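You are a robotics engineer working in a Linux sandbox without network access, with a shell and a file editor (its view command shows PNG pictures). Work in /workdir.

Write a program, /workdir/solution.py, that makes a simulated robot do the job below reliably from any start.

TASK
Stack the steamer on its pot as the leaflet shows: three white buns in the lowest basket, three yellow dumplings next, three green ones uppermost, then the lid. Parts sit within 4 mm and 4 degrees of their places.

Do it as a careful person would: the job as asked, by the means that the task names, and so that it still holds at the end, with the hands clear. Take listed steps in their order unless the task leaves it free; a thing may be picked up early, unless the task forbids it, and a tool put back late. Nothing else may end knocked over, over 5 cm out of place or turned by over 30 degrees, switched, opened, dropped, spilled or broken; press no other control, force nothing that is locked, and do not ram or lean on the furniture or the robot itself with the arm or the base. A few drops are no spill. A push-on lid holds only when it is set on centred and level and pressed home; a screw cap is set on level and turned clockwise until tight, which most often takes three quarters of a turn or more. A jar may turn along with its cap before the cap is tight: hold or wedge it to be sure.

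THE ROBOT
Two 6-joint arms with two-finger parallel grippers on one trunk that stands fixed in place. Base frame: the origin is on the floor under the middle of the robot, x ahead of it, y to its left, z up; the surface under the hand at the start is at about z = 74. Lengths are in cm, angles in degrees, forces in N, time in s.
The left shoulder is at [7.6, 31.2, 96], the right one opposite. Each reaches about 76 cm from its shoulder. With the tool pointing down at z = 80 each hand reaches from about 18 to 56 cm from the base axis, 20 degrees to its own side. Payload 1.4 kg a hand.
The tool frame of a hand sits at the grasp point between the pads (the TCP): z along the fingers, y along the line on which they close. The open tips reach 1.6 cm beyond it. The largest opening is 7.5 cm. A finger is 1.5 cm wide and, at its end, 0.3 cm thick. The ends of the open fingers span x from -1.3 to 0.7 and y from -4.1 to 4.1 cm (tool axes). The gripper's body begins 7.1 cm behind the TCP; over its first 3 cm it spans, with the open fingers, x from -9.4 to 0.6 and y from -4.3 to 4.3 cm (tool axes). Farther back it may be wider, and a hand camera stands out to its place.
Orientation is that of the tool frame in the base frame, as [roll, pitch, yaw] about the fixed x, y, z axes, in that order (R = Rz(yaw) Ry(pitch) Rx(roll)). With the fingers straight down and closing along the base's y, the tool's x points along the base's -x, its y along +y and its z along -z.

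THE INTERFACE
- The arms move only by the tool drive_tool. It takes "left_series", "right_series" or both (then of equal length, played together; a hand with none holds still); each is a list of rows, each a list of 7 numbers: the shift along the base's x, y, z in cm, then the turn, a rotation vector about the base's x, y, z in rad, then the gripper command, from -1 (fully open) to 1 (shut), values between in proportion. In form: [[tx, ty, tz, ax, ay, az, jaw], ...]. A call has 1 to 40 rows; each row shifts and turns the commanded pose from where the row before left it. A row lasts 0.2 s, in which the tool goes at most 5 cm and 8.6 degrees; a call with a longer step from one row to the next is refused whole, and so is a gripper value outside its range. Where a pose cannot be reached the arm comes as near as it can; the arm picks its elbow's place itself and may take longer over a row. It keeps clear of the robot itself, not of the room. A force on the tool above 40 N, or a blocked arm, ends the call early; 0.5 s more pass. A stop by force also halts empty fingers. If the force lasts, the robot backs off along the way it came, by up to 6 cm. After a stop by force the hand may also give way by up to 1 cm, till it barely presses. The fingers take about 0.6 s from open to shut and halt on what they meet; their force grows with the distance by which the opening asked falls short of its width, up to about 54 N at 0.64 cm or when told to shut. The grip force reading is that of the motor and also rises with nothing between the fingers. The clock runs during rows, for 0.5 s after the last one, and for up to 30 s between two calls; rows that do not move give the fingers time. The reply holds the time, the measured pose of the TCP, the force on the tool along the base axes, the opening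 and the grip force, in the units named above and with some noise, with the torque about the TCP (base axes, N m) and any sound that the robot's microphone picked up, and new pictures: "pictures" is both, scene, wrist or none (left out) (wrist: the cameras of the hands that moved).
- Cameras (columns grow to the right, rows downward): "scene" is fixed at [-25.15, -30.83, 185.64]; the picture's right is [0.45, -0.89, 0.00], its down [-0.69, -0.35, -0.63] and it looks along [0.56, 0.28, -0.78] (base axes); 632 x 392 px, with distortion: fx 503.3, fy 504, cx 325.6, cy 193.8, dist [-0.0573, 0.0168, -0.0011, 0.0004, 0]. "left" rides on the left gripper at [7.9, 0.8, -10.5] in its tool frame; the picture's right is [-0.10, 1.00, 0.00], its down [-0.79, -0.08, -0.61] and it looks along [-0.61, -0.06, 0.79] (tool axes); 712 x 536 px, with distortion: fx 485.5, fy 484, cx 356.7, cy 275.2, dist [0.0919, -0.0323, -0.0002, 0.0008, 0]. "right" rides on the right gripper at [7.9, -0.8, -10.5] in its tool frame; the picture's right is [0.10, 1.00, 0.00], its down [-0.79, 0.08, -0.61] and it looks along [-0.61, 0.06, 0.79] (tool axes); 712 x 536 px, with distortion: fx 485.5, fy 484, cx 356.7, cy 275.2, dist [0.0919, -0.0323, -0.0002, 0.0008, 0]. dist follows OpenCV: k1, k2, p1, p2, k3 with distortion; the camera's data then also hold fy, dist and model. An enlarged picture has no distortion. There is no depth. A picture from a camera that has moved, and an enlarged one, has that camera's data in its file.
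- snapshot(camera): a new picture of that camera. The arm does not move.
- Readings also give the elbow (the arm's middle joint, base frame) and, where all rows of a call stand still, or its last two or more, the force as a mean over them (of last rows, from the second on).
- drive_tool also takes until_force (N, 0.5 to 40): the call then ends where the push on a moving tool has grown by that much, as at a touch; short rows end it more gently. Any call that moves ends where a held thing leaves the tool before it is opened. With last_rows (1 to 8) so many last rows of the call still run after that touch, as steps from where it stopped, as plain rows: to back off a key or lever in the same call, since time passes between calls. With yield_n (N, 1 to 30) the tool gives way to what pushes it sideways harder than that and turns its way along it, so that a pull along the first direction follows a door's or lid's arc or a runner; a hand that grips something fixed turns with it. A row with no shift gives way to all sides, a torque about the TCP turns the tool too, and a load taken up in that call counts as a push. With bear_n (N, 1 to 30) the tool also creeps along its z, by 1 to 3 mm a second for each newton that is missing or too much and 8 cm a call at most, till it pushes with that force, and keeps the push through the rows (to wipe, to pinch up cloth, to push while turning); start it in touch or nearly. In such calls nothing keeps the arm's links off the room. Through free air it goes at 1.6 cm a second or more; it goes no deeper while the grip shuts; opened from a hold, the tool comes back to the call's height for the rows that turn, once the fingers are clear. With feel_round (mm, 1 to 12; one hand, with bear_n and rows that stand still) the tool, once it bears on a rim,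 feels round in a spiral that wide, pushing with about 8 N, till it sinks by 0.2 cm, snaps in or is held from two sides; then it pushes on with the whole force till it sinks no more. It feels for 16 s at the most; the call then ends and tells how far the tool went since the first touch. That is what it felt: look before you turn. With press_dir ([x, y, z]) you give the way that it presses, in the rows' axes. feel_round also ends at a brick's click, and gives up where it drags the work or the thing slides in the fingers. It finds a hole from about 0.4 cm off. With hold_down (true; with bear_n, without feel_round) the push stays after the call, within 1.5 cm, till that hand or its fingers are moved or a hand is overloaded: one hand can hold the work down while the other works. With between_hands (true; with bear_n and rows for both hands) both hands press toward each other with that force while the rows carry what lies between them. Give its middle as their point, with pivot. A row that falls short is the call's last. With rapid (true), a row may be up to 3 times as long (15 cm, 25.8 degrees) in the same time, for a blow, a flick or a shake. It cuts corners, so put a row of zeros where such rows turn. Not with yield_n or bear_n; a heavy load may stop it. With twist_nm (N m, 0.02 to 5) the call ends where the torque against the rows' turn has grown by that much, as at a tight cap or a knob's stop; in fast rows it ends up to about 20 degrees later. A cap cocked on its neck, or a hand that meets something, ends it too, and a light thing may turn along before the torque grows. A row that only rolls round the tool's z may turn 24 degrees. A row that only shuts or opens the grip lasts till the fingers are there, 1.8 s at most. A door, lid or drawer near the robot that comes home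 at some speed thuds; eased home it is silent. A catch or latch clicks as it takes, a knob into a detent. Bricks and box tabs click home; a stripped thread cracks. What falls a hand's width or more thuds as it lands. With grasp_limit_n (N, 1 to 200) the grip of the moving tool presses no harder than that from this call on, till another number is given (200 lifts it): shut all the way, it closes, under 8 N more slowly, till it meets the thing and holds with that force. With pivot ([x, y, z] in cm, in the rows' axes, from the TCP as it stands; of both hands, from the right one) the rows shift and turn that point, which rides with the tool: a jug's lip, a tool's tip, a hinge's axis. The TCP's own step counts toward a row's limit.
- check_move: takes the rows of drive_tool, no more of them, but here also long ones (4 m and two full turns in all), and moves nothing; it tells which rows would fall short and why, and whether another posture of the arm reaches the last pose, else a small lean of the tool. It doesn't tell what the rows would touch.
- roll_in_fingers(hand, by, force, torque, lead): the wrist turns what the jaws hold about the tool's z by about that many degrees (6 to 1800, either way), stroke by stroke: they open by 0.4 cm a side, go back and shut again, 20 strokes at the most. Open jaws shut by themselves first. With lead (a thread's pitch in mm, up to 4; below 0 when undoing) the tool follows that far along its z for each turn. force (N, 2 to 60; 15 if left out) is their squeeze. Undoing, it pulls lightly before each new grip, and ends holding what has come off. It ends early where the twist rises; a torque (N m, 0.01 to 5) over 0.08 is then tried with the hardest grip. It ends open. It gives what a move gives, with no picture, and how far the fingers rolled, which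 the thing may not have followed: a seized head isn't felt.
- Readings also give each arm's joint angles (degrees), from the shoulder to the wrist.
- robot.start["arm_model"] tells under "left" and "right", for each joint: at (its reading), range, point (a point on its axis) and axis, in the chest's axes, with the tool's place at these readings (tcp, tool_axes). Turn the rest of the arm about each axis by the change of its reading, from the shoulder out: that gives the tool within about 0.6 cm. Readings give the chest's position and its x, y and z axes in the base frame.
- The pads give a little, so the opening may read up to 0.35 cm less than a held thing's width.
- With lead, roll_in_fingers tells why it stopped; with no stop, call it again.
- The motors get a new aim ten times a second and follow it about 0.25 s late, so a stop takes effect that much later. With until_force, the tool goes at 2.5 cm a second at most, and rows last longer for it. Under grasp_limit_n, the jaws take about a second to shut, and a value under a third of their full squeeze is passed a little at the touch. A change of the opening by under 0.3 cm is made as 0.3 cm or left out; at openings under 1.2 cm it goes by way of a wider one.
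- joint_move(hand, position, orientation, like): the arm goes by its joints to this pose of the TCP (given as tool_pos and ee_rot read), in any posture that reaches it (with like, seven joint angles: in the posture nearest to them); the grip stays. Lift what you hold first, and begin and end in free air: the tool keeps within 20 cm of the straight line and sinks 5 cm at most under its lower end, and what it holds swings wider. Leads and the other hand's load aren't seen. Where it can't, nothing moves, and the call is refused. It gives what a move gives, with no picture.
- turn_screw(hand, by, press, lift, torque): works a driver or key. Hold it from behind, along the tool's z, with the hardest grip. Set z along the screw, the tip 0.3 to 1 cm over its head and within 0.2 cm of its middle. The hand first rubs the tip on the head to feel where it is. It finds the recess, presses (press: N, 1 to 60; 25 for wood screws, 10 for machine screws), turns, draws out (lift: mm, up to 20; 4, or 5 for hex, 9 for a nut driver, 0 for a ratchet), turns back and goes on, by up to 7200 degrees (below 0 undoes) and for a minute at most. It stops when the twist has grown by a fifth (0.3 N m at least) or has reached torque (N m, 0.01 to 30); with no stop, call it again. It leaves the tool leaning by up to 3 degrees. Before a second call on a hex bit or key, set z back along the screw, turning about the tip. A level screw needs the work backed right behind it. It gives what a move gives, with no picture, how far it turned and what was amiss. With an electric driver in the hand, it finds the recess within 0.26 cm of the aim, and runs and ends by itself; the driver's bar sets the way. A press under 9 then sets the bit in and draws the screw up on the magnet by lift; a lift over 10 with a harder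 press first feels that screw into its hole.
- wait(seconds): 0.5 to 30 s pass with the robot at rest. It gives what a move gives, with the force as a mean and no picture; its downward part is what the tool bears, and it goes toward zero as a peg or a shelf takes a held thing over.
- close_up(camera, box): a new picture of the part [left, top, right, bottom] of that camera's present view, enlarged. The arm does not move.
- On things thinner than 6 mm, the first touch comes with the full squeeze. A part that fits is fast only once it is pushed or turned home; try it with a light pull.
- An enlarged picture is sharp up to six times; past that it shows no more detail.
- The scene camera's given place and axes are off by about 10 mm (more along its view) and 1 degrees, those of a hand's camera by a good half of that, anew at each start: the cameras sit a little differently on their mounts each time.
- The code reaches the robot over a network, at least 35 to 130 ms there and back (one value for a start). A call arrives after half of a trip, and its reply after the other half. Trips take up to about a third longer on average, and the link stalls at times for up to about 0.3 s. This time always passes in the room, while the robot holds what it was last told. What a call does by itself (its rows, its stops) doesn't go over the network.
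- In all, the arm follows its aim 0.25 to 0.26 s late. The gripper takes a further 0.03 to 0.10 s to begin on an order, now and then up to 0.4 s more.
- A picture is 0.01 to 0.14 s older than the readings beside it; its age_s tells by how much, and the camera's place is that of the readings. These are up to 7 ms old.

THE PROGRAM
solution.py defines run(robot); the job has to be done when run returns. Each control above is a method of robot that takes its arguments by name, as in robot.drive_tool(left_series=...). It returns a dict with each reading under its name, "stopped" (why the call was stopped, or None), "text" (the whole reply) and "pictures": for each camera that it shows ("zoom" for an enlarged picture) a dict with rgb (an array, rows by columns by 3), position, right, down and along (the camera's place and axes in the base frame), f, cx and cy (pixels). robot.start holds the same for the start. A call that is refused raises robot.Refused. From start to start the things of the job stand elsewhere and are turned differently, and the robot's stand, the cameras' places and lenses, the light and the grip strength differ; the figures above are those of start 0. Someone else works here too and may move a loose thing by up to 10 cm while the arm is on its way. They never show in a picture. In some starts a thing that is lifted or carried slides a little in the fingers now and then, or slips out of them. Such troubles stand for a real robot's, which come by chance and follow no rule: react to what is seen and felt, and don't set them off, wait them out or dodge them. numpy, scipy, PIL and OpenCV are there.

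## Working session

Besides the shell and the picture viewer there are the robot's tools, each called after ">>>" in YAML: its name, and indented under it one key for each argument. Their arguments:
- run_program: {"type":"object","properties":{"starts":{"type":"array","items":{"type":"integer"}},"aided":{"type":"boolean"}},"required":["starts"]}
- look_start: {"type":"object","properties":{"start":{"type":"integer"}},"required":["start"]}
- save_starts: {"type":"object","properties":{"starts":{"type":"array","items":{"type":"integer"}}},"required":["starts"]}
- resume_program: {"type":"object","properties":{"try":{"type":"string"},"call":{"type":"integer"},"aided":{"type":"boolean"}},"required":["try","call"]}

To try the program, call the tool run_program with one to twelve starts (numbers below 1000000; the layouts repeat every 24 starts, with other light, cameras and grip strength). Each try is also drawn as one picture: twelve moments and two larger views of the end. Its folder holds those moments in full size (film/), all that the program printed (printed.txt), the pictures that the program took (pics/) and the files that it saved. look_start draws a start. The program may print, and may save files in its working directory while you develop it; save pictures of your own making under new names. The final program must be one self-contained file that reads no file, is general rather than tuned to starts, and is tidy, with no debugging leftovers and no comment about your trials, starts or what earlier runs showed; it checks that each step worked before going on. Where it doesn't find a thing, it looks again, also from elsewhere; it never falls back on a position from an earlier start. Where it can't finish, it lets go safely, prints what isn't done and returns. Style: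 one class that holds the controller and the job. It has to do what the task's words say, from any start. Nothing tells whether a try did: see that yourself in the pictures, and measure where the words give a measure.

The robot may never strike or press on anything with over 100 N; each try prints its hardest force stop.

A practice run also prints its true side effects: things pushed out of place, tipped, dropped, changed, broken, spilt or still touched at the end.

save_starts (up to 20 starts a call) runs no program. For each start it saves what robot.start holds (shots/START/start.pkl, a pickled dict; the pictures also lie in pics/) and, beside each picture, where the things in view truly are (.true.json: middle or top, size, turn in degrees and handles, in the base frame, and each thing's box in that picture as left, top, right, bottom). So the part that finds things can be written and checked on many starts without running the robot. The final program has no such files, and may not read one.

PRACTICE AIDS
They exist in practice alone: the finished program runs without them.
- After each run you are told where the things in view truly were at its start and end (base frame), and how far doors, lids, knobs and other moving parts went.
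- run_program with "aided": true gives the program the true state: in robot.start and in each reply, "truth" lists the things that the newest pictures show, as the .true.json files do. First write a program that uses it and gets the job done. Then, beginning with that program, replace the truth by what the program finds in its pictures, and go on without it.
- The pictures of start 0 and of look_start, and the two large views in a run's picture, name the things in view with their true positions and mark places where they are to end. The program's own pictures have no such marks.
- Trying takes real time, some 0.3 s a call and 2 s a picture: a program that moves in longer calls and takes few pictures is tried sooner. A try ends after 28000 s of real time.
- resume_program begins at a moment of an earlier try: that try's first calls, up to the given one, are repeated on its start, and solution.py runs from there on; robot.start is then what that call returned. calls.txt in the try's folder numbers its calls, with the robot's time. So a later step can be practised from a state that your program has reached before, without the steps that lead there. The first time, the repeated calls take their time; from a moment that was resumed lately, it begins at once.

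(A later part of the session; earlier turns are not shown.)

```bash
cd /workdir; ls; ls src dev; wc -l src/*; cd dev; timeout 200 python3 ana.py 035
```

```text
dev
mk.sh
pics
runs
shots
solution.py
src
src_v1
src_v2
src_v3
src_v4
src_v5
src_v6
start0
dev:
ana.py
base.py
bask.py
brief.py
cal.py
cal2.py
cal3.py
cal4.py
cal5.py
cases
col2.pkl
col2.py
common.py
drops.py
e1.py
e2.py
e3.py
e4.py
e5.py
e6.py
e7.py
ed.py
feel.py
g0.py
g1.py
g2.py
g3.py
g4.py
g5.py
g6.py
gr.py
gr2.py
gr3.py
gr4.py
gr5.py
gr6.py
gr7.py
gr8.py
gr9.py
grip.py
kin.py
m0.png
m1.png
m2.png
m3.png
mont.py
off.py
p1.py
p2.py
p3.py
p4.py
p5.py
p6.py
pin.py
q.py
q1.py
q2.py
r1.py
r2.py
r3.py
r4.py
r5.py
r6.py
r7.py
r8.py
r9.py
rel.py
rep.py
replay.py
slips.py
split.py
st.py
t.png
t1.py
t10.py
t11.py
t12.py
t13.py
t14.py
t15.py
t16.py
t17.py
t2.png
t2.py
t20.py
t21.py
t22.py
t23.py
t24.py
t25.py
t26.py
t3.py
t4.py
t5.py
t6.py
t7.py
t8.py
t9.py
tile.py
tr.py
wid.py
wid2.py
x1.py
x2.py

src:
a_head.py
b_est.py
c_find.py
d_plan.py
e_move.py
f_job.py
z_dev.py
   462 src/a_head.py
   369 src/b_est.py
   163 src/c_find.py
   308 src/d_plan.py
   164 src/e_move.py
   450 src/f_job.py
   114 src/z_dev.py
  2030 total
25   B0.00 b(+0.02,-0.02)  b(+0.06,-0.13)  b(-0.17,+0.14)  B0.10 s(-0.08,-0.02)  s(-0.04,-0.03)  s(+0.03,+0.24)  B0.22 g(-0.08,+0.08)  g(-0.04,-0.03)  g(-0.17,+0.14) 
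27   B1.06 b(+0.62,-1.32)! b(-0.04,+0.17)! b(-0.67,+2.54)!T131 B0.14 - - -
36   B0.22 b(+0.22,+0.18)  b(-0.14,-0.13)  b(-0.07,+0.14)  B0.10 s(+0.02,-0.02)  s(-0.24,-0.03)  s(-0.07,+0.14)  B0.10 g(+0.12,+0.08)  g(-0.24,+0.17)  g(+0.03,+0.04) 
39   B0.14 b(+0.22,+0.08)  b(+0.16,-0.03)  b(+0.03,-0.06)  B0.10 s(+0.12,+0.08)  s(+0.06,+0.07)  s(+0.13,+0.04)  B0.22 g(+0.02,+0.18)  g(+0.06,+0.07)  g(-0.17,-0.06)!
43   B0.00 b(+0.12,+0.08)  b(+0.06,+0.07)  b(-0.07,-0.06)  B0.00 s(-0.08,-0.02)  s(-0.04,-0.13)  s(-0.07,+0.04)  B0.10 g(+0.12,+0.08)  g(+0.06,-0.03)  g(+0.13,-0.06) 
44   B0.00 b(+0.02,+0.18)  b(-0.04,+0.07)  b(+0.03,-0.06)  B0.10 s(+0.12,-0.12)  s(-0.04,+0.17)  s(+0.03,+0.34)  B0.10 g(+0.12,-0.02)  g(+0.06,-0.13)  g(+0.13,+0.04) 
45   B0.76 b(+0.62,-0.12)! b(+1.16,-0.03)! b(+0.63,+0.54)! B0.85 s(+0.52,+0.18)! s(+1.26,+0.17)! s(+0.73,+0.84)! B0.85 g(+0.62,+0.08)! g(+1.26,+0.17)! g(+0.63,+0.64)!
47   B0.10 b(-0.08,+0.08)  b(+0.06,+0.07)  b(-0.07,+0.04)  B0.14 s(-0.18,-0.02)  s(-0.04,+0.07)  s(-0.07,+0.04)  B0.14 g(-0.08,+0.08)  g(-0.24,-0.03)  g(-0.07,-0.06) 
48   B0.41 b(+0.32,-0.12)  b(+0.16,+0.17)! b(+0.13,-0.16)  B0.30 s(+0.32,-0.02)  s(+0.16,-0.13)  s(+0.23,+0.04)  B0.14 g(+0.12,-0.02)  g(+0.16,-0.03)  g(-0.17,-0.06) 
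49   B0.10 b(-0.08,+0.08)  b(-0.14,-0.13)  b(-0.07,-0.06)  B0.00 s(+0.12,+0.08)  s(-0.14,-0.13)  s(+0.13,-0.06)  B0.14 - - -
50   B0.10 b(+0.02,+0.18)  b(+0.06,-0.03)  b(+0.13,-0.06)  B0.10 s(+0.12,+0.18)  s(-0.14,+0.17)  s(+0.03,+0.14)  B0.10 g(+0.12,+0.08)  g(-0.04,+0.17)  g(+0.03,+0.04) 
51   B0.20 b(-0.08,+0.18)  b(+0.16,+0.07)  b(-0.17,+0.14)  B0.14 s(+0.12,+0.18)  s(-0.04,-0.13)  s(-0.07,+0.04)  B0.10 g(-0.18,+0.18)  g(+0.16,-0.13)  g(+0.03,+0.04) 
```

```bash
cd /workdir; cat src/a_head.py src/d_plan.py
```

```text
"""Stack the dumpling steamer on its pot as the leaflet shows.

Both hand cameras look at the table. One Kalman filter matches the outlines of the
parts to the pictures and so learns where the parts are and how each arm truly
differs from its readings. Every part is then picked, measured in the hand, set
down and checked, in the order of the leaflet. Lengths are in cm, angles in degrees.
"""
from contextlib import suppress

import cv2
import numpy as np
from numpy.linalg import inv, norm
from scipy.spatial.distance import cdist
from scipy.spatial.transform import Rotation


class Record:
    """A bundle of named values."""

    def __init__(self, **values):
        self.__dict__.update(values)


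class Setback(Exception):
    """A step did not work out as planned."""


class Impasse(Exception):
    """The job cannot be finished."""


# ---------------------------------------------------------------- the robot
HANDS = ("left", "right")
OTHER = {"left": "right", "right": "left"}
SIDE = {"left": 1, "right": -1}
UP = np.array([0.0, 0.0, 1.0])
AXES = np.eye(3)[[2, 1, 1, 1, 0, 2]]
UPPER_ARM, FOREARM, ELBOW_SET = 26.4, np.hypot(6, 24.5), np.arctan2(6, 24.5)
STRETCH = 51.0                                   # shoulder to wrist, just short of straight
JOINT_LOW = np.array([-100, -80, 15, -83, -82, -113])
JOINT_HIGH = np.array([100, 112, 165, 83, 82, 113])
FRICTION = np.array([0.33, 0.2, 0.5, 0.65, 0.58, 0.77])  # how far an unloaded joint trails its aim
DRAG = np.array([0, 0.14, 0.09, 0.35, 1.2, 0])           # and how much farther for each N m on it
DROOP = np.array([0, 0.04, 0.02, 0.1, 0.7, 0])           # how far it gives to each N m of the arm's weight
GIVE = np.array([0.7, 0.7, 0.7, 5.7, 5.7, 5.7])          # and to each N m of a load
DRIFT = np.array([0.03, 0.03, 0.03, 0.05, 0.05, 0.05])   # how far the commanded pose may stray from its record
SHOULDER_LIFT = np.eye(6)[1]
BACKLASH = np.array([0.18, 0.075, 0.02, 0.02, 0.07, 0.05])
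LEAD_IN = 1.2 * np.eye(6)[0]                     # a last swing that takes up the backlash of the first joint
LINK_MASSES = ((1, (0, 0, 13), 1.2), (2, (-5, 0, 12), 1.0), (3, (0, 0, 5), 0.45),
               (4, (0, 0, 1), 0.4), (5, (0, 0, 7), 0.7))
FULL_OPENING = 7.5
TRUNK_FRONT, TRUNK_TOP = 15.0, 94.0
ARM_MARGIN = 2.0                                 # extra room between the two arms
VIEW_LEAD = 22.0                                 # from the fingers' line to the clear part of the picture
FINGERTIP = (0.55, 0.13, 1.6)                    # x, y beyond the pad, z

# What the filter learns about an arm, six numbers each: usual value and spread.
ARM_ERRORS = {
    "zero": (np.zeros(6), [2, 2, 2, 2.5, 2.5, 2.5]),
    "stand": (np.zeros(6), [1, 1, 1, 1, 1, 1]),
    "mount": (np.zeros(6), [0.5, 0.5, 0.5, 0.7, 0.7, 0.7]),
    "play": (BACKLASH, [0.02, 0.03, 0.03, 0.03, 0.04, 0.04]),
    "sag": ([0, 0.04, 0.03, 0.35, 0.8, 0.5], [0.01, 0.04, 0.04, 0.25, 0.4, 0.3]),
    "wobble": (np.zeros(6), [0.06, 0.06, 0.06, 0.1, 0.1, 0.1]),
    "illusion": (np.zeros(6), [0.1, 0.1, 0.1, 2, 2, 2]),   # how far off a dumpling seems between the fingers
}

# ---------------------------------------------------------------- the parts
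TABLE, BOARD_TOP = 74.0, 75.2
FOOT, FLOOR = 0.8, 1.2                           # a basket's foot and slats, above its bottom
WALL = 7.55                                      # radius of the middle of a basket's wall
RING = 3.65                                      # radius on which the dumplings sit
LAYERS = ("bun", "shumai", "green")

# rings: (radius, height, half that shows it); hull: (radius, height) of a convex body;
# solids: (inner radius, outer radius, bottom, top); spots: (radius, height) showing the tint.
SHAPES = {
    "pot": Record(
        radius=8.3, height=6.0, tint="plain", spots=[(7.8, 6.0)],
        rings=[(8.27, 6.0, "far"), (8.3, 6.0, "near"), (7.35, 5.82, "far face"), (7.42, 5.96, "near face")],
        sides=[], solids=[(7.3, 8.3, 0, 6.0), (0, 7.4, 0, 0.3)]),
    "basket": Record(
        radius=7.9, height=5.8, tint="bamboo", spots=[(7.55, 5.8)],
        rings=[(8.0, 5.8, "far"), (7.97, 5.78, "near"), (7.28, 5.67, "far face"), (7.31, 5.74, "near face"),
               (7.97, 0.77, "near")],
        sides=[(7.95, 1.2, 5.5)], solids=[(7.2, 7.9, FOOT, 5.8), (0, 7.0, 0, FLOOR)]),
    "lid": Record(
        radius=7.9, height=5.9, tint="bamboo", spots=[(5.0, 3.6)],
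        rings=[(8.0, 2.93, "far"), (7.98, 2.98, "near"), (7.98, 0.79, "near")],
        sides=[(7.97, 1.1, 2.8)], solids=[(0, 7.9, FOOT, 3.1), (0, 5.0, 0, 3.8), (0, 3.0, 0, 4.1), (0, 1.2, 0, 5.9)]),
    "bun": Record(
        radius=2.3, height=3.4, tint="white", spots=[(1.0, 2.6)],
        hull=[(1.5, 0), (2.0, .3), (2.22, .8), (2.29, 1.35), (2.2, 1.95), (1.76, 2.55), (1.05, 2.97), (.48, 3.4)], sides=[],
        solids=[(0, 2.3, 0, 1.9), (0, 1.8, 0, 2.6), (0, 0.9, 0, 3.4)]),
    "shumai": Record(
        radius=1.85, height=3.2, tint="golden", spots=[(0.8, 3.0)],
        hull=[(1.55, 0), (1.77, .3), (1.8, 1.0), (1.78, 2.9)], sides=[],
        solids=[(0, 1.85, 0, 3.2)]),
    "green": Record(
        radius=2.0, height=3.2, tint="green", spots=[(0.9, 2.4)],
        hull=[(1.3, 0), (1.75, .28), (1.95, .75), (2.0, 1.27), (1.92, 1.85), (1.54, 2.4), (.92, 2.8), (.42, 3.2)], sides=[],
        solids=[(0, 2.0, 0, 1.8), (0, 1.6, 0, 2.45), (0, 0.8, 0, 3.2)]),
}
HANDLE = np.array([(8.5, 2.2), (9.6, 2.05), (10.3, 1.3), (10.3, -1.3), (9.6, -2.05), (8.5, -2.2)])
HANDLE_HEIGHT, HANDLE_WIRE = 4.75, 0.33
BOARD_SIZE = np.array([40.0, 12.0])
LEAFLET_BEHIND, LEAFLET_LEAN, LEAFLET_TOP = 13.5, 0.45, 101.0
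WORK_AREA = ((16, 94), (-32, 54))

# How a part is held: at which height and where on the fingers, how wide they may read on it and when
# just clear of it, and how hard they grip; its mass (kg).
HOLDS = {
    "basket": Record(height=4.9, pinch=(0, 0, 0), widths=(0.33, 1.05), loose=1.55, force=35, mass=0.09),
    "lid": Record(height=5.25, pinch=(0, 0, 1.0), widths=(1.6, 2.65), loose=3.2, force=25, mass=0.08),
    "bun": Record(height=1.35, pinch=(0.3, 0, 0.9), widths=(2.8, 4.7), loose=5.1, force=2, mass=0.03),
    "shumai": Record(height=2.1, pinch=(0.3, 0, 0.85), widths=(2.0, 3.8), loose=4.15, force=4, mass=0.02),
    "green": Record(height=1.27, pinch=(0.3, 0, 0.9), widths=(2.3, 4.1), loose=4.5, force=2, mass=0.02),
}
DROPS = (0, 0.4, 0.8)                            # heights over the slats at which a dumpling may be let go
RIM_GAP = 0.35                                   # room that the fingers keep to the basket as they let go
REACH_MARGIN = 0.7                               # a held basket may hang this much farther out than planned
LIFT = 3.5                                       # how far above its grip a hand is clear of a part
PARTS = {"basket": 3, "lid": 1, "pot": 1, "green": 3, "shumai": 3, "bun": 3}

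# Tolerances of a trim: shifts along and turns about x, y, z.
ROUGH = (0.25, 0.25, 0.6, 2.5, 2.5, 2.5)
GRASPING = (0.15, 0.15, 0.18, 2.5, 2.5, 2.5)
AIMING = (0.08, 0.08, 0.2, 3, 3, 3)
SETTING = (0.12, 0.12, 0.27, 5, 5, 5)
SEATING = (0.09, 0.09, 0.2, 1.3, 1.3, 1.3)

# How far a placed part may be off: sideways, in height, in tilt and in the turn of its slats.
SOFT_LIMITS, LIMITS, TASK_LIMITS = (0.31, 0.4, 10, 1), (0.24, 0.25, 2.5, 2), (0.4, 0.4, 4, 4)

# Tool poses well above the table: place, heading, tilt.
PARKED = {"left": ((27, 44, 98), 0, 10), "right": ((28, -30, 98), 0, 10)}
SURVEY = {
    "left": (((44, 20, 98), -35, 12), ((50, 30, 94), -70, 15), ((58, 34, 97), 5, 32), ((60, 20, 96), -10, 35),
             ((52, 8, 98), -35, 25), ((36, 8, 95), -75, 12)),
    "right": (((40, 2, 96), 45, 18), ((52, -4, 98), 45, 32), ((42, -14, 97), 0, 14), ((27, -10, 96), 50, 2),
              ((30, 2, 96), 20, 14), ((44, 2, 94), 80, 25)),
}
SEARCH_PLACES = ((50, 16), (36, 0), (60, 30), (74, 34), (76, 16), (62, 2), (48, -14), (28, -10), (36, -24))

OUTLINE_ERROR = np.array([0.03, 0.03, 0.03, 0.2, 0.2, 0.2])
SOFT_OUTLINE_ERROR = np.array([0.05, 0.05, 0.05, 3, 3, 3])

# Spreads of a thing's pose: shifts along x, y, z and tilts about x, y.
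STANDING = (1.0, 1.0, 0.02, 0.1, 0.1)            # newly found on a flat top
NUDGED = (0.5, 0.5, 0.05, 0.5, 0.5)              # touched where it stands
SHIFTED = (0.25, 0.25, 0.05, 0.5, 0.5)           # touched in the stack
CARRIED = (0.08, 0.04, 0.08, 0.8, 0.8)           # after a move in the fingers
SLID = (0.7, 0.7, 0.7, 6, 6)                     # after a slide in the fingers, or askew in the stack
TUMBLED = (0.6, 0.6, 0.6, 12, 12)                # newly found, and not upright

# The tilts at which a dumpling that fell may come to rest, and those of the tool that sets it upright.
RESTS = {"bun": (0, 95, 140), "shumai": (0, 90, 180), "green": (0, 95, 140)}
STRAY_TILTS = np.arange(-48, 61, 4.0)


# ---------------------------------------------------------------- geometry
def frame(shift=(0, 0, 0), turn=(0, 0, 0)):
    """Transforms from shifts and rotation vectors. Like all helpers here, it takes stacks."""
    shift, turn = np.broadcast_arrays(np.asarray(shift, float), np.asarray(turn, float))
    pose = np.zeros(shift.shape[:-1] + (4, 4))
    rotation = Rotation.from_rotvec(np.radians(turn).reshape(-1, 3)).as_matrix()
    pose[..., :3, :3] = rotation.reshape(shift.shape[:-1] + (3, 3))
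    pose[..., :3, 3] = shift
    pose[..., 3, 3] = 1
    return pose


def nudge(six):
    return frame(six[..., :3], six[..., 3:])


def spin(axis, angle):
    return frame(turn=np.asarray(angle, float)[..., None] * np.eye(3)[axis])


def apply(pose, points):
    return np.asarray(points) @ np.swapaxes(pose[..., :3, :3], -1, -2) + pose[..., None, :3, 3]


def step(start, end):
    """The shift and the rotation vector, in outer axes, from one pose to another."""
    rotation = end[..., :3, :3] @ np.swapaxes(start[..., :3, :3], -1, -2)
    turn = Rotation.from_matrix(rotation.reshape(-1, 3, 3)).as_rotvec(degrees=True)
    return np.concatenate([end[..., :3, 3] - start[..., :3, 3], turn.reshape(rotation.shape[:-1])], -1)


def unit(vectors):
    return vectors / np.maximum(norm(vectors, axis=-1, keepdims=True), 1e-9)


def level(angle):
    angle = np.radians(angle)
    return np.stack([np.cos(angle), np.sin(angle), 0 * angle], -1)


def bearing(vector):
    return np.degrees(np.arctan2(vector[..., 1], vector[..., 0]))


def wrap(angle, period=360):
    return (angle + period / 2) % period - period / 2


def grid(*axes):
    return [a.ravel() for a in np.meshgrid(*axes, indexing="ij")]


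def tool_pose(place, heading, tilt):
    """Fingers down, then raised by tilt toward heading; the camera hangs below and behind."""
    return frame(place) @ spin(2, heading) @ spin(1, 180 - np.asarray(tilt, float))


# ---------------------------------------------------------------- the arm as it reads
def shoulder(hand):
    return np.array([6.0, 30.0 * SIDE[hand], 96.0])


def links(hand, joints):
    """The frames of the six joints and of the tool."""
    origins = (shoulder(hand), (2, 0, 0), (0, 0, UPPER_ARM), (-6, 0, 24.5), (0, 0, 7.41), (0, 0, 0))
    frames = [np.eye(4)]
    for i, origin in enumerate(origins):
        frames.append(frames[-1] @ frame(origin, joints[..., i, None] * AXES[i]))
    return frames[1:] + [frames[-1] @ frame((4.4, 0, 16.62))]


def forward(hand, joints):
    return links(hand, joints)[-1]


def inverse(hand, pose):
    """Joint angles for a tool pose, and the room left to the arm's limits (below 0: out of reach)."""
    x_axis, z_axis = pose[..., :3, 0], pose[..., :3, 2]
    wrist = pose[..., :3, 3] - 4.4 * x_axis - 16.62 * z_axis - shoulder(hand)
    swing = bearing(wrist)
    ahead, across = level(swing), level(swing + 90)
    pitch = np.arctan2((z_axis * ahead).sum(-1), z_axis[..., 2]) % (2 * np.pi)
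    out = norm(wrist[..., :2], axis=-1) - 2 - 7.41 * np.sin(pitch)
    up = wrist[..., 2] - 7.41 * np.cos(pitch)
    span = np.hypot(out, up)
    bend = np.arccos(np.clip((span ** 2 - UPPER_ARM ** 2 - FOREARM ** 2) / (2 * UPPER_ARM * FOREARM), -1, 1))
    lean = np.arctan2(out, up) - np.arctan2(FOREARM * np.sin(bend), UPPER_ARM + FOREARM * np.cos(bend))
    unrolled = ahead * np.cos(pitch)[..., None] - np.sin(pitch)[..., None] * UP
    roll = np.arctan2((np.cross(unrolled, x_axis) * z_axis).sum(-1), (unrolled * x_axis).sum(-1))
    yaw = -np.arcsin(np.clip((z_axis * across).sum(-1), -1, 1))
    elbow = bend + ELBOW_SET
    joints = np.degrees(np.stack([np.radians(swing), lean, elbow, pitch - lean - elbow, yaw, roll], -1))
    room = np.minimum(joints - JOINT_LOW, JOINT_HIGH - joints).min(-1) / 5
    return joints, np.minimum(room, STRETCH - span)


def weight_torques(hand, joints, masses=LINK_MASSES):
    frames = links(hand, joints)
    torques = np.zeros(joints.shape)
    for link, centre, mass in masses:
        centre = apply(frames[link], [centre])[..., 0, :]
        for j in range(min(link + 1, 6)):
            moment = np.cross(centre - frames[j][..., :3, 3], (0, 0, -0.0981 * mass))
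            torques[..., j] += (moment * (frames[j][..., :3, :3] @ AXES[j])).sum(-1)
    return torques


def above(hand, pose, height, tip=0):
    """Tool poses raised by a height and tipped up on the way, as a stretched arm has to lift them."""
    place = pose[..., :3, 3]
    sideways = level(bearing(place - shoulder(hand)) - 90)
    return frame(place + height * UP, np.asarray(0.9 * height + tip)[..., None] * sideways) @ frame(-place) @ pose


def finger(side, opening):
    """Points on the edges of one wedge-shaped finger, in the tool frame."""
    low, high = np.arange(1.6, -7.1, -0.43), np.array([1.6, 1, 0.3, -0.5, -1.4, -2.4, -3.9, -5, -7])
    z = np.r_[low, high]
    x = np.r_[0.65 + 0 * low, np.interp(-high, [-1.6, 0.3, 2.4, 3.9, 5, 7], [-0.7, -2.3, -4.4, -6.2, -8.6, -9.4])]
    thickness = np.interp(-z, [-1.6, -0.8, 1.1, 2.5, 7], [0.3, 0.45, 0.52, 1.05, 2.4])
    return np.vstack([np.c_[x, side * (opening / 2 + t), z] for t in (0 * z, thickness)])


# ---------------------------------------------------------------- pictures
def project(view, points):
    """Pixels of points given in the camera's frame."""
    depth = np.maximum(points[..., 2], 1.0)
    x, y = points[..., 0] / depth, points[..., 1] / depth
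    k1, k2, p1, p2 = view.distortion[:4]
    r2 = np.minimum(x * x + y * y, 1.5)
    gain = 1 + r2 * (k1 + k2 * r2)
    return np.stack([x * gain + 2 * p1 * x * y + p2 * (r2 + 2 * x * x),
                     y * gain + 2 * p2 * x * y + p1 * (r2 + 2 * y * y)], -1) * view.focal + view.centre


def lookup(image, pixels, *layer):
    """Values of an image (or of layers of a stack of images) at the nearest pixels."""
    rows, columns = image.shape[-2:]
    return image[(*layer, np.clip(pixels[..., 1] + 0.5, 0, rows - 1).astype(int),
                  np.clip(pixels[..., 0] + 0.5, 0, columns - 1).astype(int))]


def edge_maps(soft):
    """For eight directions, how surely an edge runs near each pixel (fine and coarse), and the grain."""
    gx, gy = (cv2.Sobel(soft, cv2.CV_32F, *order, scale=0.125) for order in ((1, 0), (0, 1)))
< truncated lines 307-544 >
...- 0.9 * drop
                           for drop in drops])
        return merits.max(0), drops[merits.argmax(0)]

    def plan_round(self, hand, thing, slot):
        """The best hold of a dumpling or the lid. It keeps its tilt and roll, but may be turned on the way.

        A roll lifts one finger over the rim of the basket. A shumai's straight sides are taken without it.
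        """
        headings, loose = np.arange(0, 360, 6.0), HOLDS[thing.kind].loose
        tilt, roll = grid(np.arange(18, 62, 3.0), np.arange(-24, 25, 8.0) if thing.kind in LAYERS else [0])
        grips = body_grip(thing.kind, headings, tilt[:, None], roll[:, None])
        put = self.rate_slot(hand, slot, (self.slot_pose(slot) @ grips).reshape(-1, 4, 4), thing)[0]
        put = put.reshape(len(tilt), -1) - (0.03 if thing.kind == "shumai" else 0.008) * abs(roll[:, None])
        some = np.argsort(-put.max(1))[:30]
        ends, put, tilt, roll = self.slot_pose(slot) @ grips[some], put[some], tilt[some], roll[some]
        grips = body_grip(thing.kind, headings, tilt[:, None], roll[:, None] * (thing.kind != "shumai"))
        plans = []
        for opening, bonus in ((loose + 1.8, 0.1), (loose + 0.9, 0), (loose + 0.2, -0.3)):
            pick = self.rate(hand, (self.pose(thing) @ grips).reshape(-1, 4, 4), opening, self.lift_for(thing), thing)
            pick = pick.reshape(put.shape) + bonus
            merit = np.minimum(pick.max(1), put.max(1)) + 0.3 * (pick.max(1) + put.max(1)) - 0.004 * tilt
            i = merit.argmax()
            plans.append(Record(hand=hand, merit=merit[i], opening=opening, grip=grips[i, pick[i].argmax()],
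                                tipping=np.eye(4), end=ends[i, put[i].argmax()]))
        return max(plans, key=lambda plan: plan.merit)

    def free_homes(self, thing):
        """Free places for a thing: on the board, or where a basket or the lid has stood."""
        on_board = np.transpose(grid(np.linspace(-0.41, 0.41, 15), (-0.22, 0, 0.22), [0])) * (*BOARD_SIZE, 0)
        homes = apply(self.board, on_board) if thing.kind in LAYERS else np.array(self.homes)
        for other in self.things:
            if other is not thing:
                apart = norm(homes[:, :2] - self.place(other)[:2], axis=1)
                homes = homes[apart > 0.97 * (SHAPES[other.kind].radius + SHAPES[thing.kind].radius)]
        return homes

    def rate_homes(self, hand, thing, centre):
        """For each tilt, the best tool pose to let go of a dumpling on its board: (poses, merits).

        centre is its middle in the tool's frame. Homes near the arm and far from the board's edge are best.
        """
        homes = self.free_homes(thing) + (SHAPES[thing.kind].radius + 0.3) * UP
        if not len(homes):
            raise Setback(f"there is no place to set the {thing.kind} down")
        costs = 0.03 * norm(homes - shoulder(hand), axis=1) + 0.2 * (self.beyond_board(homes) + BOARD_SIZE[1] / 2)
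        index, heading = grid(np.argsort(costs)[:8], np.arange(0, 360, 12.0))
        poses = tool_pose(homes[index], heading, STRAY_TILTS[:, None]) @ frame(np.negative(centre))
        merits = self.rate(hand, poses.reshape(-1, 4, 4), HOLDS[thing.kind].loose + 0.8, LIFT, thing)
        merits = np.minimum(merits.reshape(poses.shape[:2]), 1) - costs[index]
        return poses[np.arange(len(poses)), merits.argmax(1)], merits.max(1)

    def plan_stray(self, hand, thing):
        """The best hold by which to set a dumpling that is tipped or hemmed in on its board, as upright as can be.

        Where room is short, the fingers open less, and at last take it by their very tips.
        """
        hold = HOLDS[thing.kind]
        heading, tilt, roll = grid(np.arange(0, 360, 7.5), STRAY_TILTS, (-20, -10, 0, 10, 20))
        holds = tool_pose(self.centre(thing), heading, tilt) @ spin(2, roll)
        axes = self.pose(thing)[:3, 2] @ holds[:, :3, :3]
        ends, put = self.rate_homes(hand, thing, hold.pinch)
        put = (put - leaning_cost(axes @ ends[:, 2, :3].T)).max(1) - abs(axes[:, 1]) - 0.005 * abs(roll)
        plans = []
        for room, pinch, cost in ((1.4, hold.pinch, 0), (0.4, hold.pinch, 0.3), (0.4, (0.1, 0, 1.3), 0.8)):
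            poses, opening = holds @ frame(np.negative(pinch)), hold.loose + room
            merit = np.minimum(self.rate(hand, poses, opening, self.lift_for(thing), thing), 0.9) + put - cost
            plans.append(Record(hand=hand, merit=merit.max() - 3, opening=opening, tipping=np.eye(4), end=None,
                                grip=inv(self.pose(thing)) @ poses[merit.argmax()]))
            i = merit.argmax(); plans[-1].note = dict(head=heading[i], tilt=tilt[i], roll=roll[i], askew=np.degrees(np.arcsin(axes[i, 1])).round(), put=put[i].round(2), cost=cost)  # DEV
        return max(plans, key=lambda plan: plan.merit)

    def plan_aside(self, thing):
        """The best tool pose in which to let go of a held thing at a free home."""
        held = self.own_pose(thing)
        if thing.kind in LAYERS:
            poses, merits = self.rate_homes(thing.hand, thing, apply(held, [middle(thing.kind)])[0])
            merits -= leaning_cost((poses @ held)[:, 2, 2])
        else:
            places = frame(self.free_homes(thing)[:, None] + 0.25 * UP, np.outer(np.arange(0, 360, 10), UP))
            poses = places.reshape(-1, 4, 4) @ inv(held)
            merits = self.rate(thing.hand, poses, HOLDS[thing.kind].loose, LIFT)
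            merits -= 0.02 * norm(poses[:, :3, 3] - self.place(thing), axis=1)
        if not np.isfinite(merits).any():
            raise Setback(f"there is no place to set the {thing.kind} down")
        print("   aside", merits.max().round(2), step(np.eye(4), poses[merits.argmax()]).round(1), "lean", np.degrees(np.arccos((poses[merits.argmax()] @ held)[2, 2])).round())  # DEV
        return poses[merits.argmax()]

    def plan_basket(self, hand, thing, slot):
        """The best hold of a basket's wall, from which its slats can be turned along the pot's handles.

        A hand on its own side of the basket leaves the slats in view of the other. A far basket is
        pinched with the hand leaning toward the robot, which tips it up into the hold.
        """
        heading, tilt, side = grid(np.arange(0, 360, 6.0), np.arange(12, 62, 4.0), (-1, 1))
        grips = wall_grip(heading, tilt, side)
        slats = self.handles + wrap(self.slat_bearing(thing) - self.handles, 180) - bearing(self.pose(thing)[:3, 0])
        farther = frame(REACH_MARGIN * unit(self.slot_pose(slot)[:3, 3] - shoulder(hand)))
        ends = farther @ self.slot_pose(slot) @ spin(2, -slats) @ grips
        fits = self.rate_slot(hand, slot, ends, thing)[0].reshape(60, -1)
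        rows = np.arange(60)
        choices = np.array([fits[(rows + k) % 60] - 0.1 * abs(wrap(k, 30)) - (k % 30 > 0) - (k > 0) for k in rows])
        put, turns = choices.max(0).ravel(), 6.0 * choices.argmax(0).ravel()
        plans = []
        for lean in (0, 8, 16, 24, 32, 40):
            pivot = frame(grips[:, :3, 3])
            tipping = pivot @ frame(turn=-lean * side[:, None] * level(heading)) @ inv(pivot)
            pick = np.full(len(put), -np.inf)
            some = np.isfinite(put)
            pick[some] = self.rate(hand, self.pose(thing) @ (tipping @ grips)[some], 4.0, self.lift_for(thing))
            merit = np.minimum(pick, put) + 0.3 * (pick + put) - 0.03 * lean - 0.006 * tilt
            merit -= 0.5 * (side != SIDE[hand])
            i = merit.argmax()
            plans.append(Record(hand=hand, merit=merit[i], opening=4.0, grip=tipping[i] @ grips[i], tipping=tipping[i],
                                end=self.slot_pose(slot) @ spin(2, turns[i] - slats) @ grips[i]))
            if merit[i] > 1.8:
                break
        return max(plans, key=lambda plan: plan.merit)

    def plan(self, thing, slot):
        """The best plan of both hands; the nearer one is preferred. A plan without an end is for a stray."""
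        planner = self.plan_basket if thing.kind == "basket" else self.plan_round
        tipped = thing.kind in LAYERS and self.pose(thing)[2, 2] < 0.98
        plans = [planner(hand, thing, slot) for hand in HANDS if not tipped]
        if thing.kind in LAYERS and not any(np.isfinite(plan.merit) for plan in plans):
            plans += [self.plan_stray(hand, thing) for hand in HANDS]
        return max(plans, key=lambda plan: plan.merit - 0.02 * norm(self.place(thing) - shoulder(plan.hand)))

    def plan_setting(self, thing, slot):
        """The best pose, relative to its slot, in which to let go of a held thing. A dumpling may be tipped."""
        turns = np.arange(0, 360, 3.0)
        cost = 0.002 * abs(wrap(self.handles + turns - bearing(self.pose(thing)[:3, 0])))
        if thing.kind == "basket":
            cost = 0.03 * abs(wrap(turns, 180)) + 2 * (abs(wrap(turns, 180)) > 1)
            turns = turns - thing.slats
        tips = [(tilt, angle) for tilt in (6, 11) for angle in range(0, 360, 60) if thing.kind in LAYERS]
        best = (-np.inf, None)
        for tilt, angle in [(0, 0), *tips]:
            settings = spin(2, turns) @ frame(0.025 * tilt * UP, tilt * level(angle))
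            poses = self.slot_pose(slot) @ settings @ inv(self.own_pose(thing))
            merits, drops = self.rate_slot(thing.hand, slot, poses)
            merits -= cost + 0.065 * tilt
            k = merits.argmax()
            best = max(best, (merits[k], frame(drops[k] * UP) @ settings[k]), key=lambda choice: choice[0])
            if best[0] > 0.6:
                break
        print("   setting merit %.2f" % best[0], best[1] is not None and step(np.eye(4), best[1]).round(2), "held", step(np.eye(4), self.own_pose(thing)).round(2))  # DEV
        if best[1] is None:
            raise Setback(f"the {thing.kind} cannot be set down as it is held")
        return best[1]

    def route(self, hand, goal):
        """Joint waypoints to a goal: straight if that is clear, else over the lowest clear arc."""
        start = self.posture[hand].joints

        def gaps(rows):
            return self.clearance(hand, rows, self.posture[hand].opening, load=self.arms[hand].load,
                                  other=[self.posture[OTHER[hand]].joints])

        def raised(joints, height, back):
            pose = forward(hand, joints)
            place = pose[:3, 3] - back * level(joints[0]) + max(height - pose[2, 3], 0) * UP
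            poses = frame(place, -np.outer(np.arange(0, 42, 3), level(joints[0] + 90))) @ frame(-pose[:3, 3]) @ pose
            options, room = inverse(hand, poses)
            return options[np.argmax(room > 0.2)] if (room > 0.2).any() else joints

        ends, at_ends = forward(hand, np.array([start, goal]))[:, :3, 3], gaps(np.array([start, goal]))
        if at_ends[1] < 0:
            raise Setback(f"no room for the {hand} hand at {ends[1].round(1)}")
        arcs = sorted(((rise, *backs) for rise in (-9, 0, 2, 4, 7, 11, 16, 22) for backs in
                       ((0, 0), (0, 7), (7, 0), (7, 7), (14, 14))), key=lambda arc: arc[0] + 0.4 * sum(arc[1:]))
        fair, lead_in = [], LEAD_IN if start[0] > goal[0] else -LEAD_IN
        for rise, first, last in arcs:
            height = ends[:, 2].max() + rise if rise >= 0 else 0
            path = np.array([start, raised(start, height, first), raised(goal, height, last) + lead_in, goal])
            rows = np.vstack([np.linspace(a, b, int(abs(b - a).max() / 1.2) + 2) for a, b in zip(path, path[1:])])
            away = norm(forward(hand, rows)[:, None, :3, 3] - ends, axis=2)
            wanted, found = np.minimum((at_ends - 0.25 + 0.2 * away).min(1), 2.2), gaps(rows)
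            spare = (found - wanted).min()
            if spare >= 0 and self.is_allowed(hand, rows):
                print("   route", hand[0], rise, first, last, "ends", at_ends.round(1), "least %.1f" % found.min())  # DEV
                return path[1:]
            if spare < 0 and (found > np.minimum(wanted, 1.2) - 0.2).all():
                fair.append((spare, path, rows))
        for _, path, rows in sorted(fair, key=lambda choice: -choice[0])[:3]:
            if self.is_allowed(hand, rows):
                print("   route fair", hand[0], round(_, 2), "ends", at_ends.round(1), "least %.1f" % gaps(rows).min())  # DEV
                return path[1:]
        raise Setback(f"no clear way for the {hand} hand")

    def is_allowed(self, hand, joints):
        """Whether the robot itself would let the tool follow these rows of joints."""
        joints = joints[np.linspace(0, len(joints) - 1, 30).astype(int)]
        poses = forward(hand, np.vstack([self.arms[hand].aim, joints[1:]]))
        text = self.robot.check_move(**self.series(hand, step(poses[:-1], poses[1:])))["text"]
        if "short by" in text: print("CHECK", text[:300])  # DEV
        return "short by" not in text

    def viewpoint(self, hand, target, steepness, busy=(), unlike=()):
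        """Joints from which a hand's camera has a good view of a place, clear of the other arm's poses."""
        heading, slant, span, roll = grid(bearing(target - shoulder(hand)) + np.arange(-72, 73, 12.0),
                                          steepness + np.arange(-35, 15, 7.0), (25, 29, 33, 38, 44),
                                          np.arange(-120, 121, 30.0))
        sights = tool_pose(target, heading, 90 - slant) @ frame(-np.outer(span, UP), np.outer(roll, UP))
        lens, poses = sights[:, :3, 3], sights @ spin(1, VIEW_LEAD) @ frame(-self.mount(hand)[:3, 3])
        joints, room = self.solve(hand, poses)
        merit = (-abs(slant - steepness) / 8 - abs(span - 28) / 8 - abs(joints[:, 4:]).sum(1) / 200
                 - abs(joints - self.posture[hand].joints).max(1) / 200)
        for used in unlike:
            merit -= 3 * (norm(lens - used, axis=1) < 12)
        some = np.flatnonzero((room > 0.8) & (poses[:, 2, 3] > TABLE + 12) & (slant > 10))
        some = some[np.argsort(-merit[some])[:600]]
        if len(some):
            other = [self.posture[OTHER[hand]].joints, *busy]
            gaps = self.clearance(hand, joints[some], FULL_OPENING, other=other)
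            merit = np.where(gaps > 1, merit[some] + 3 * np.minimum(gaps - 3, 0), -np.inf)
            for row in busy or other:
                centres, radii = self.arm_balls(OTHER[hand], row)
                for spot in target + 6 * level(np.arange(0, 360, 45.0)):
                    along = np.maximum(unit(lens[some] - spot) @ (centres - spot).T, 0)
                    hit = (norm(centres - spot, axis=1) ** 2 - along ** 2 < radii ** 2).any(1)
                    merit -= 0.4 * hit / max(len(busy), 1)
            k = some[merit.argmax()]; print("   viewpoint", hand[0], "merit %.1f" % merit.max(), "heading %.0f" % heading[k], "slant", slant[k], "span", span[k], "roll", roll[k])  # DEV
            if np.isfinite(merit.max()):
                return joints[some[merit.argmax()]]
        raise Setback(f"the {hand} camera has no view of {target.round(1)}")
```

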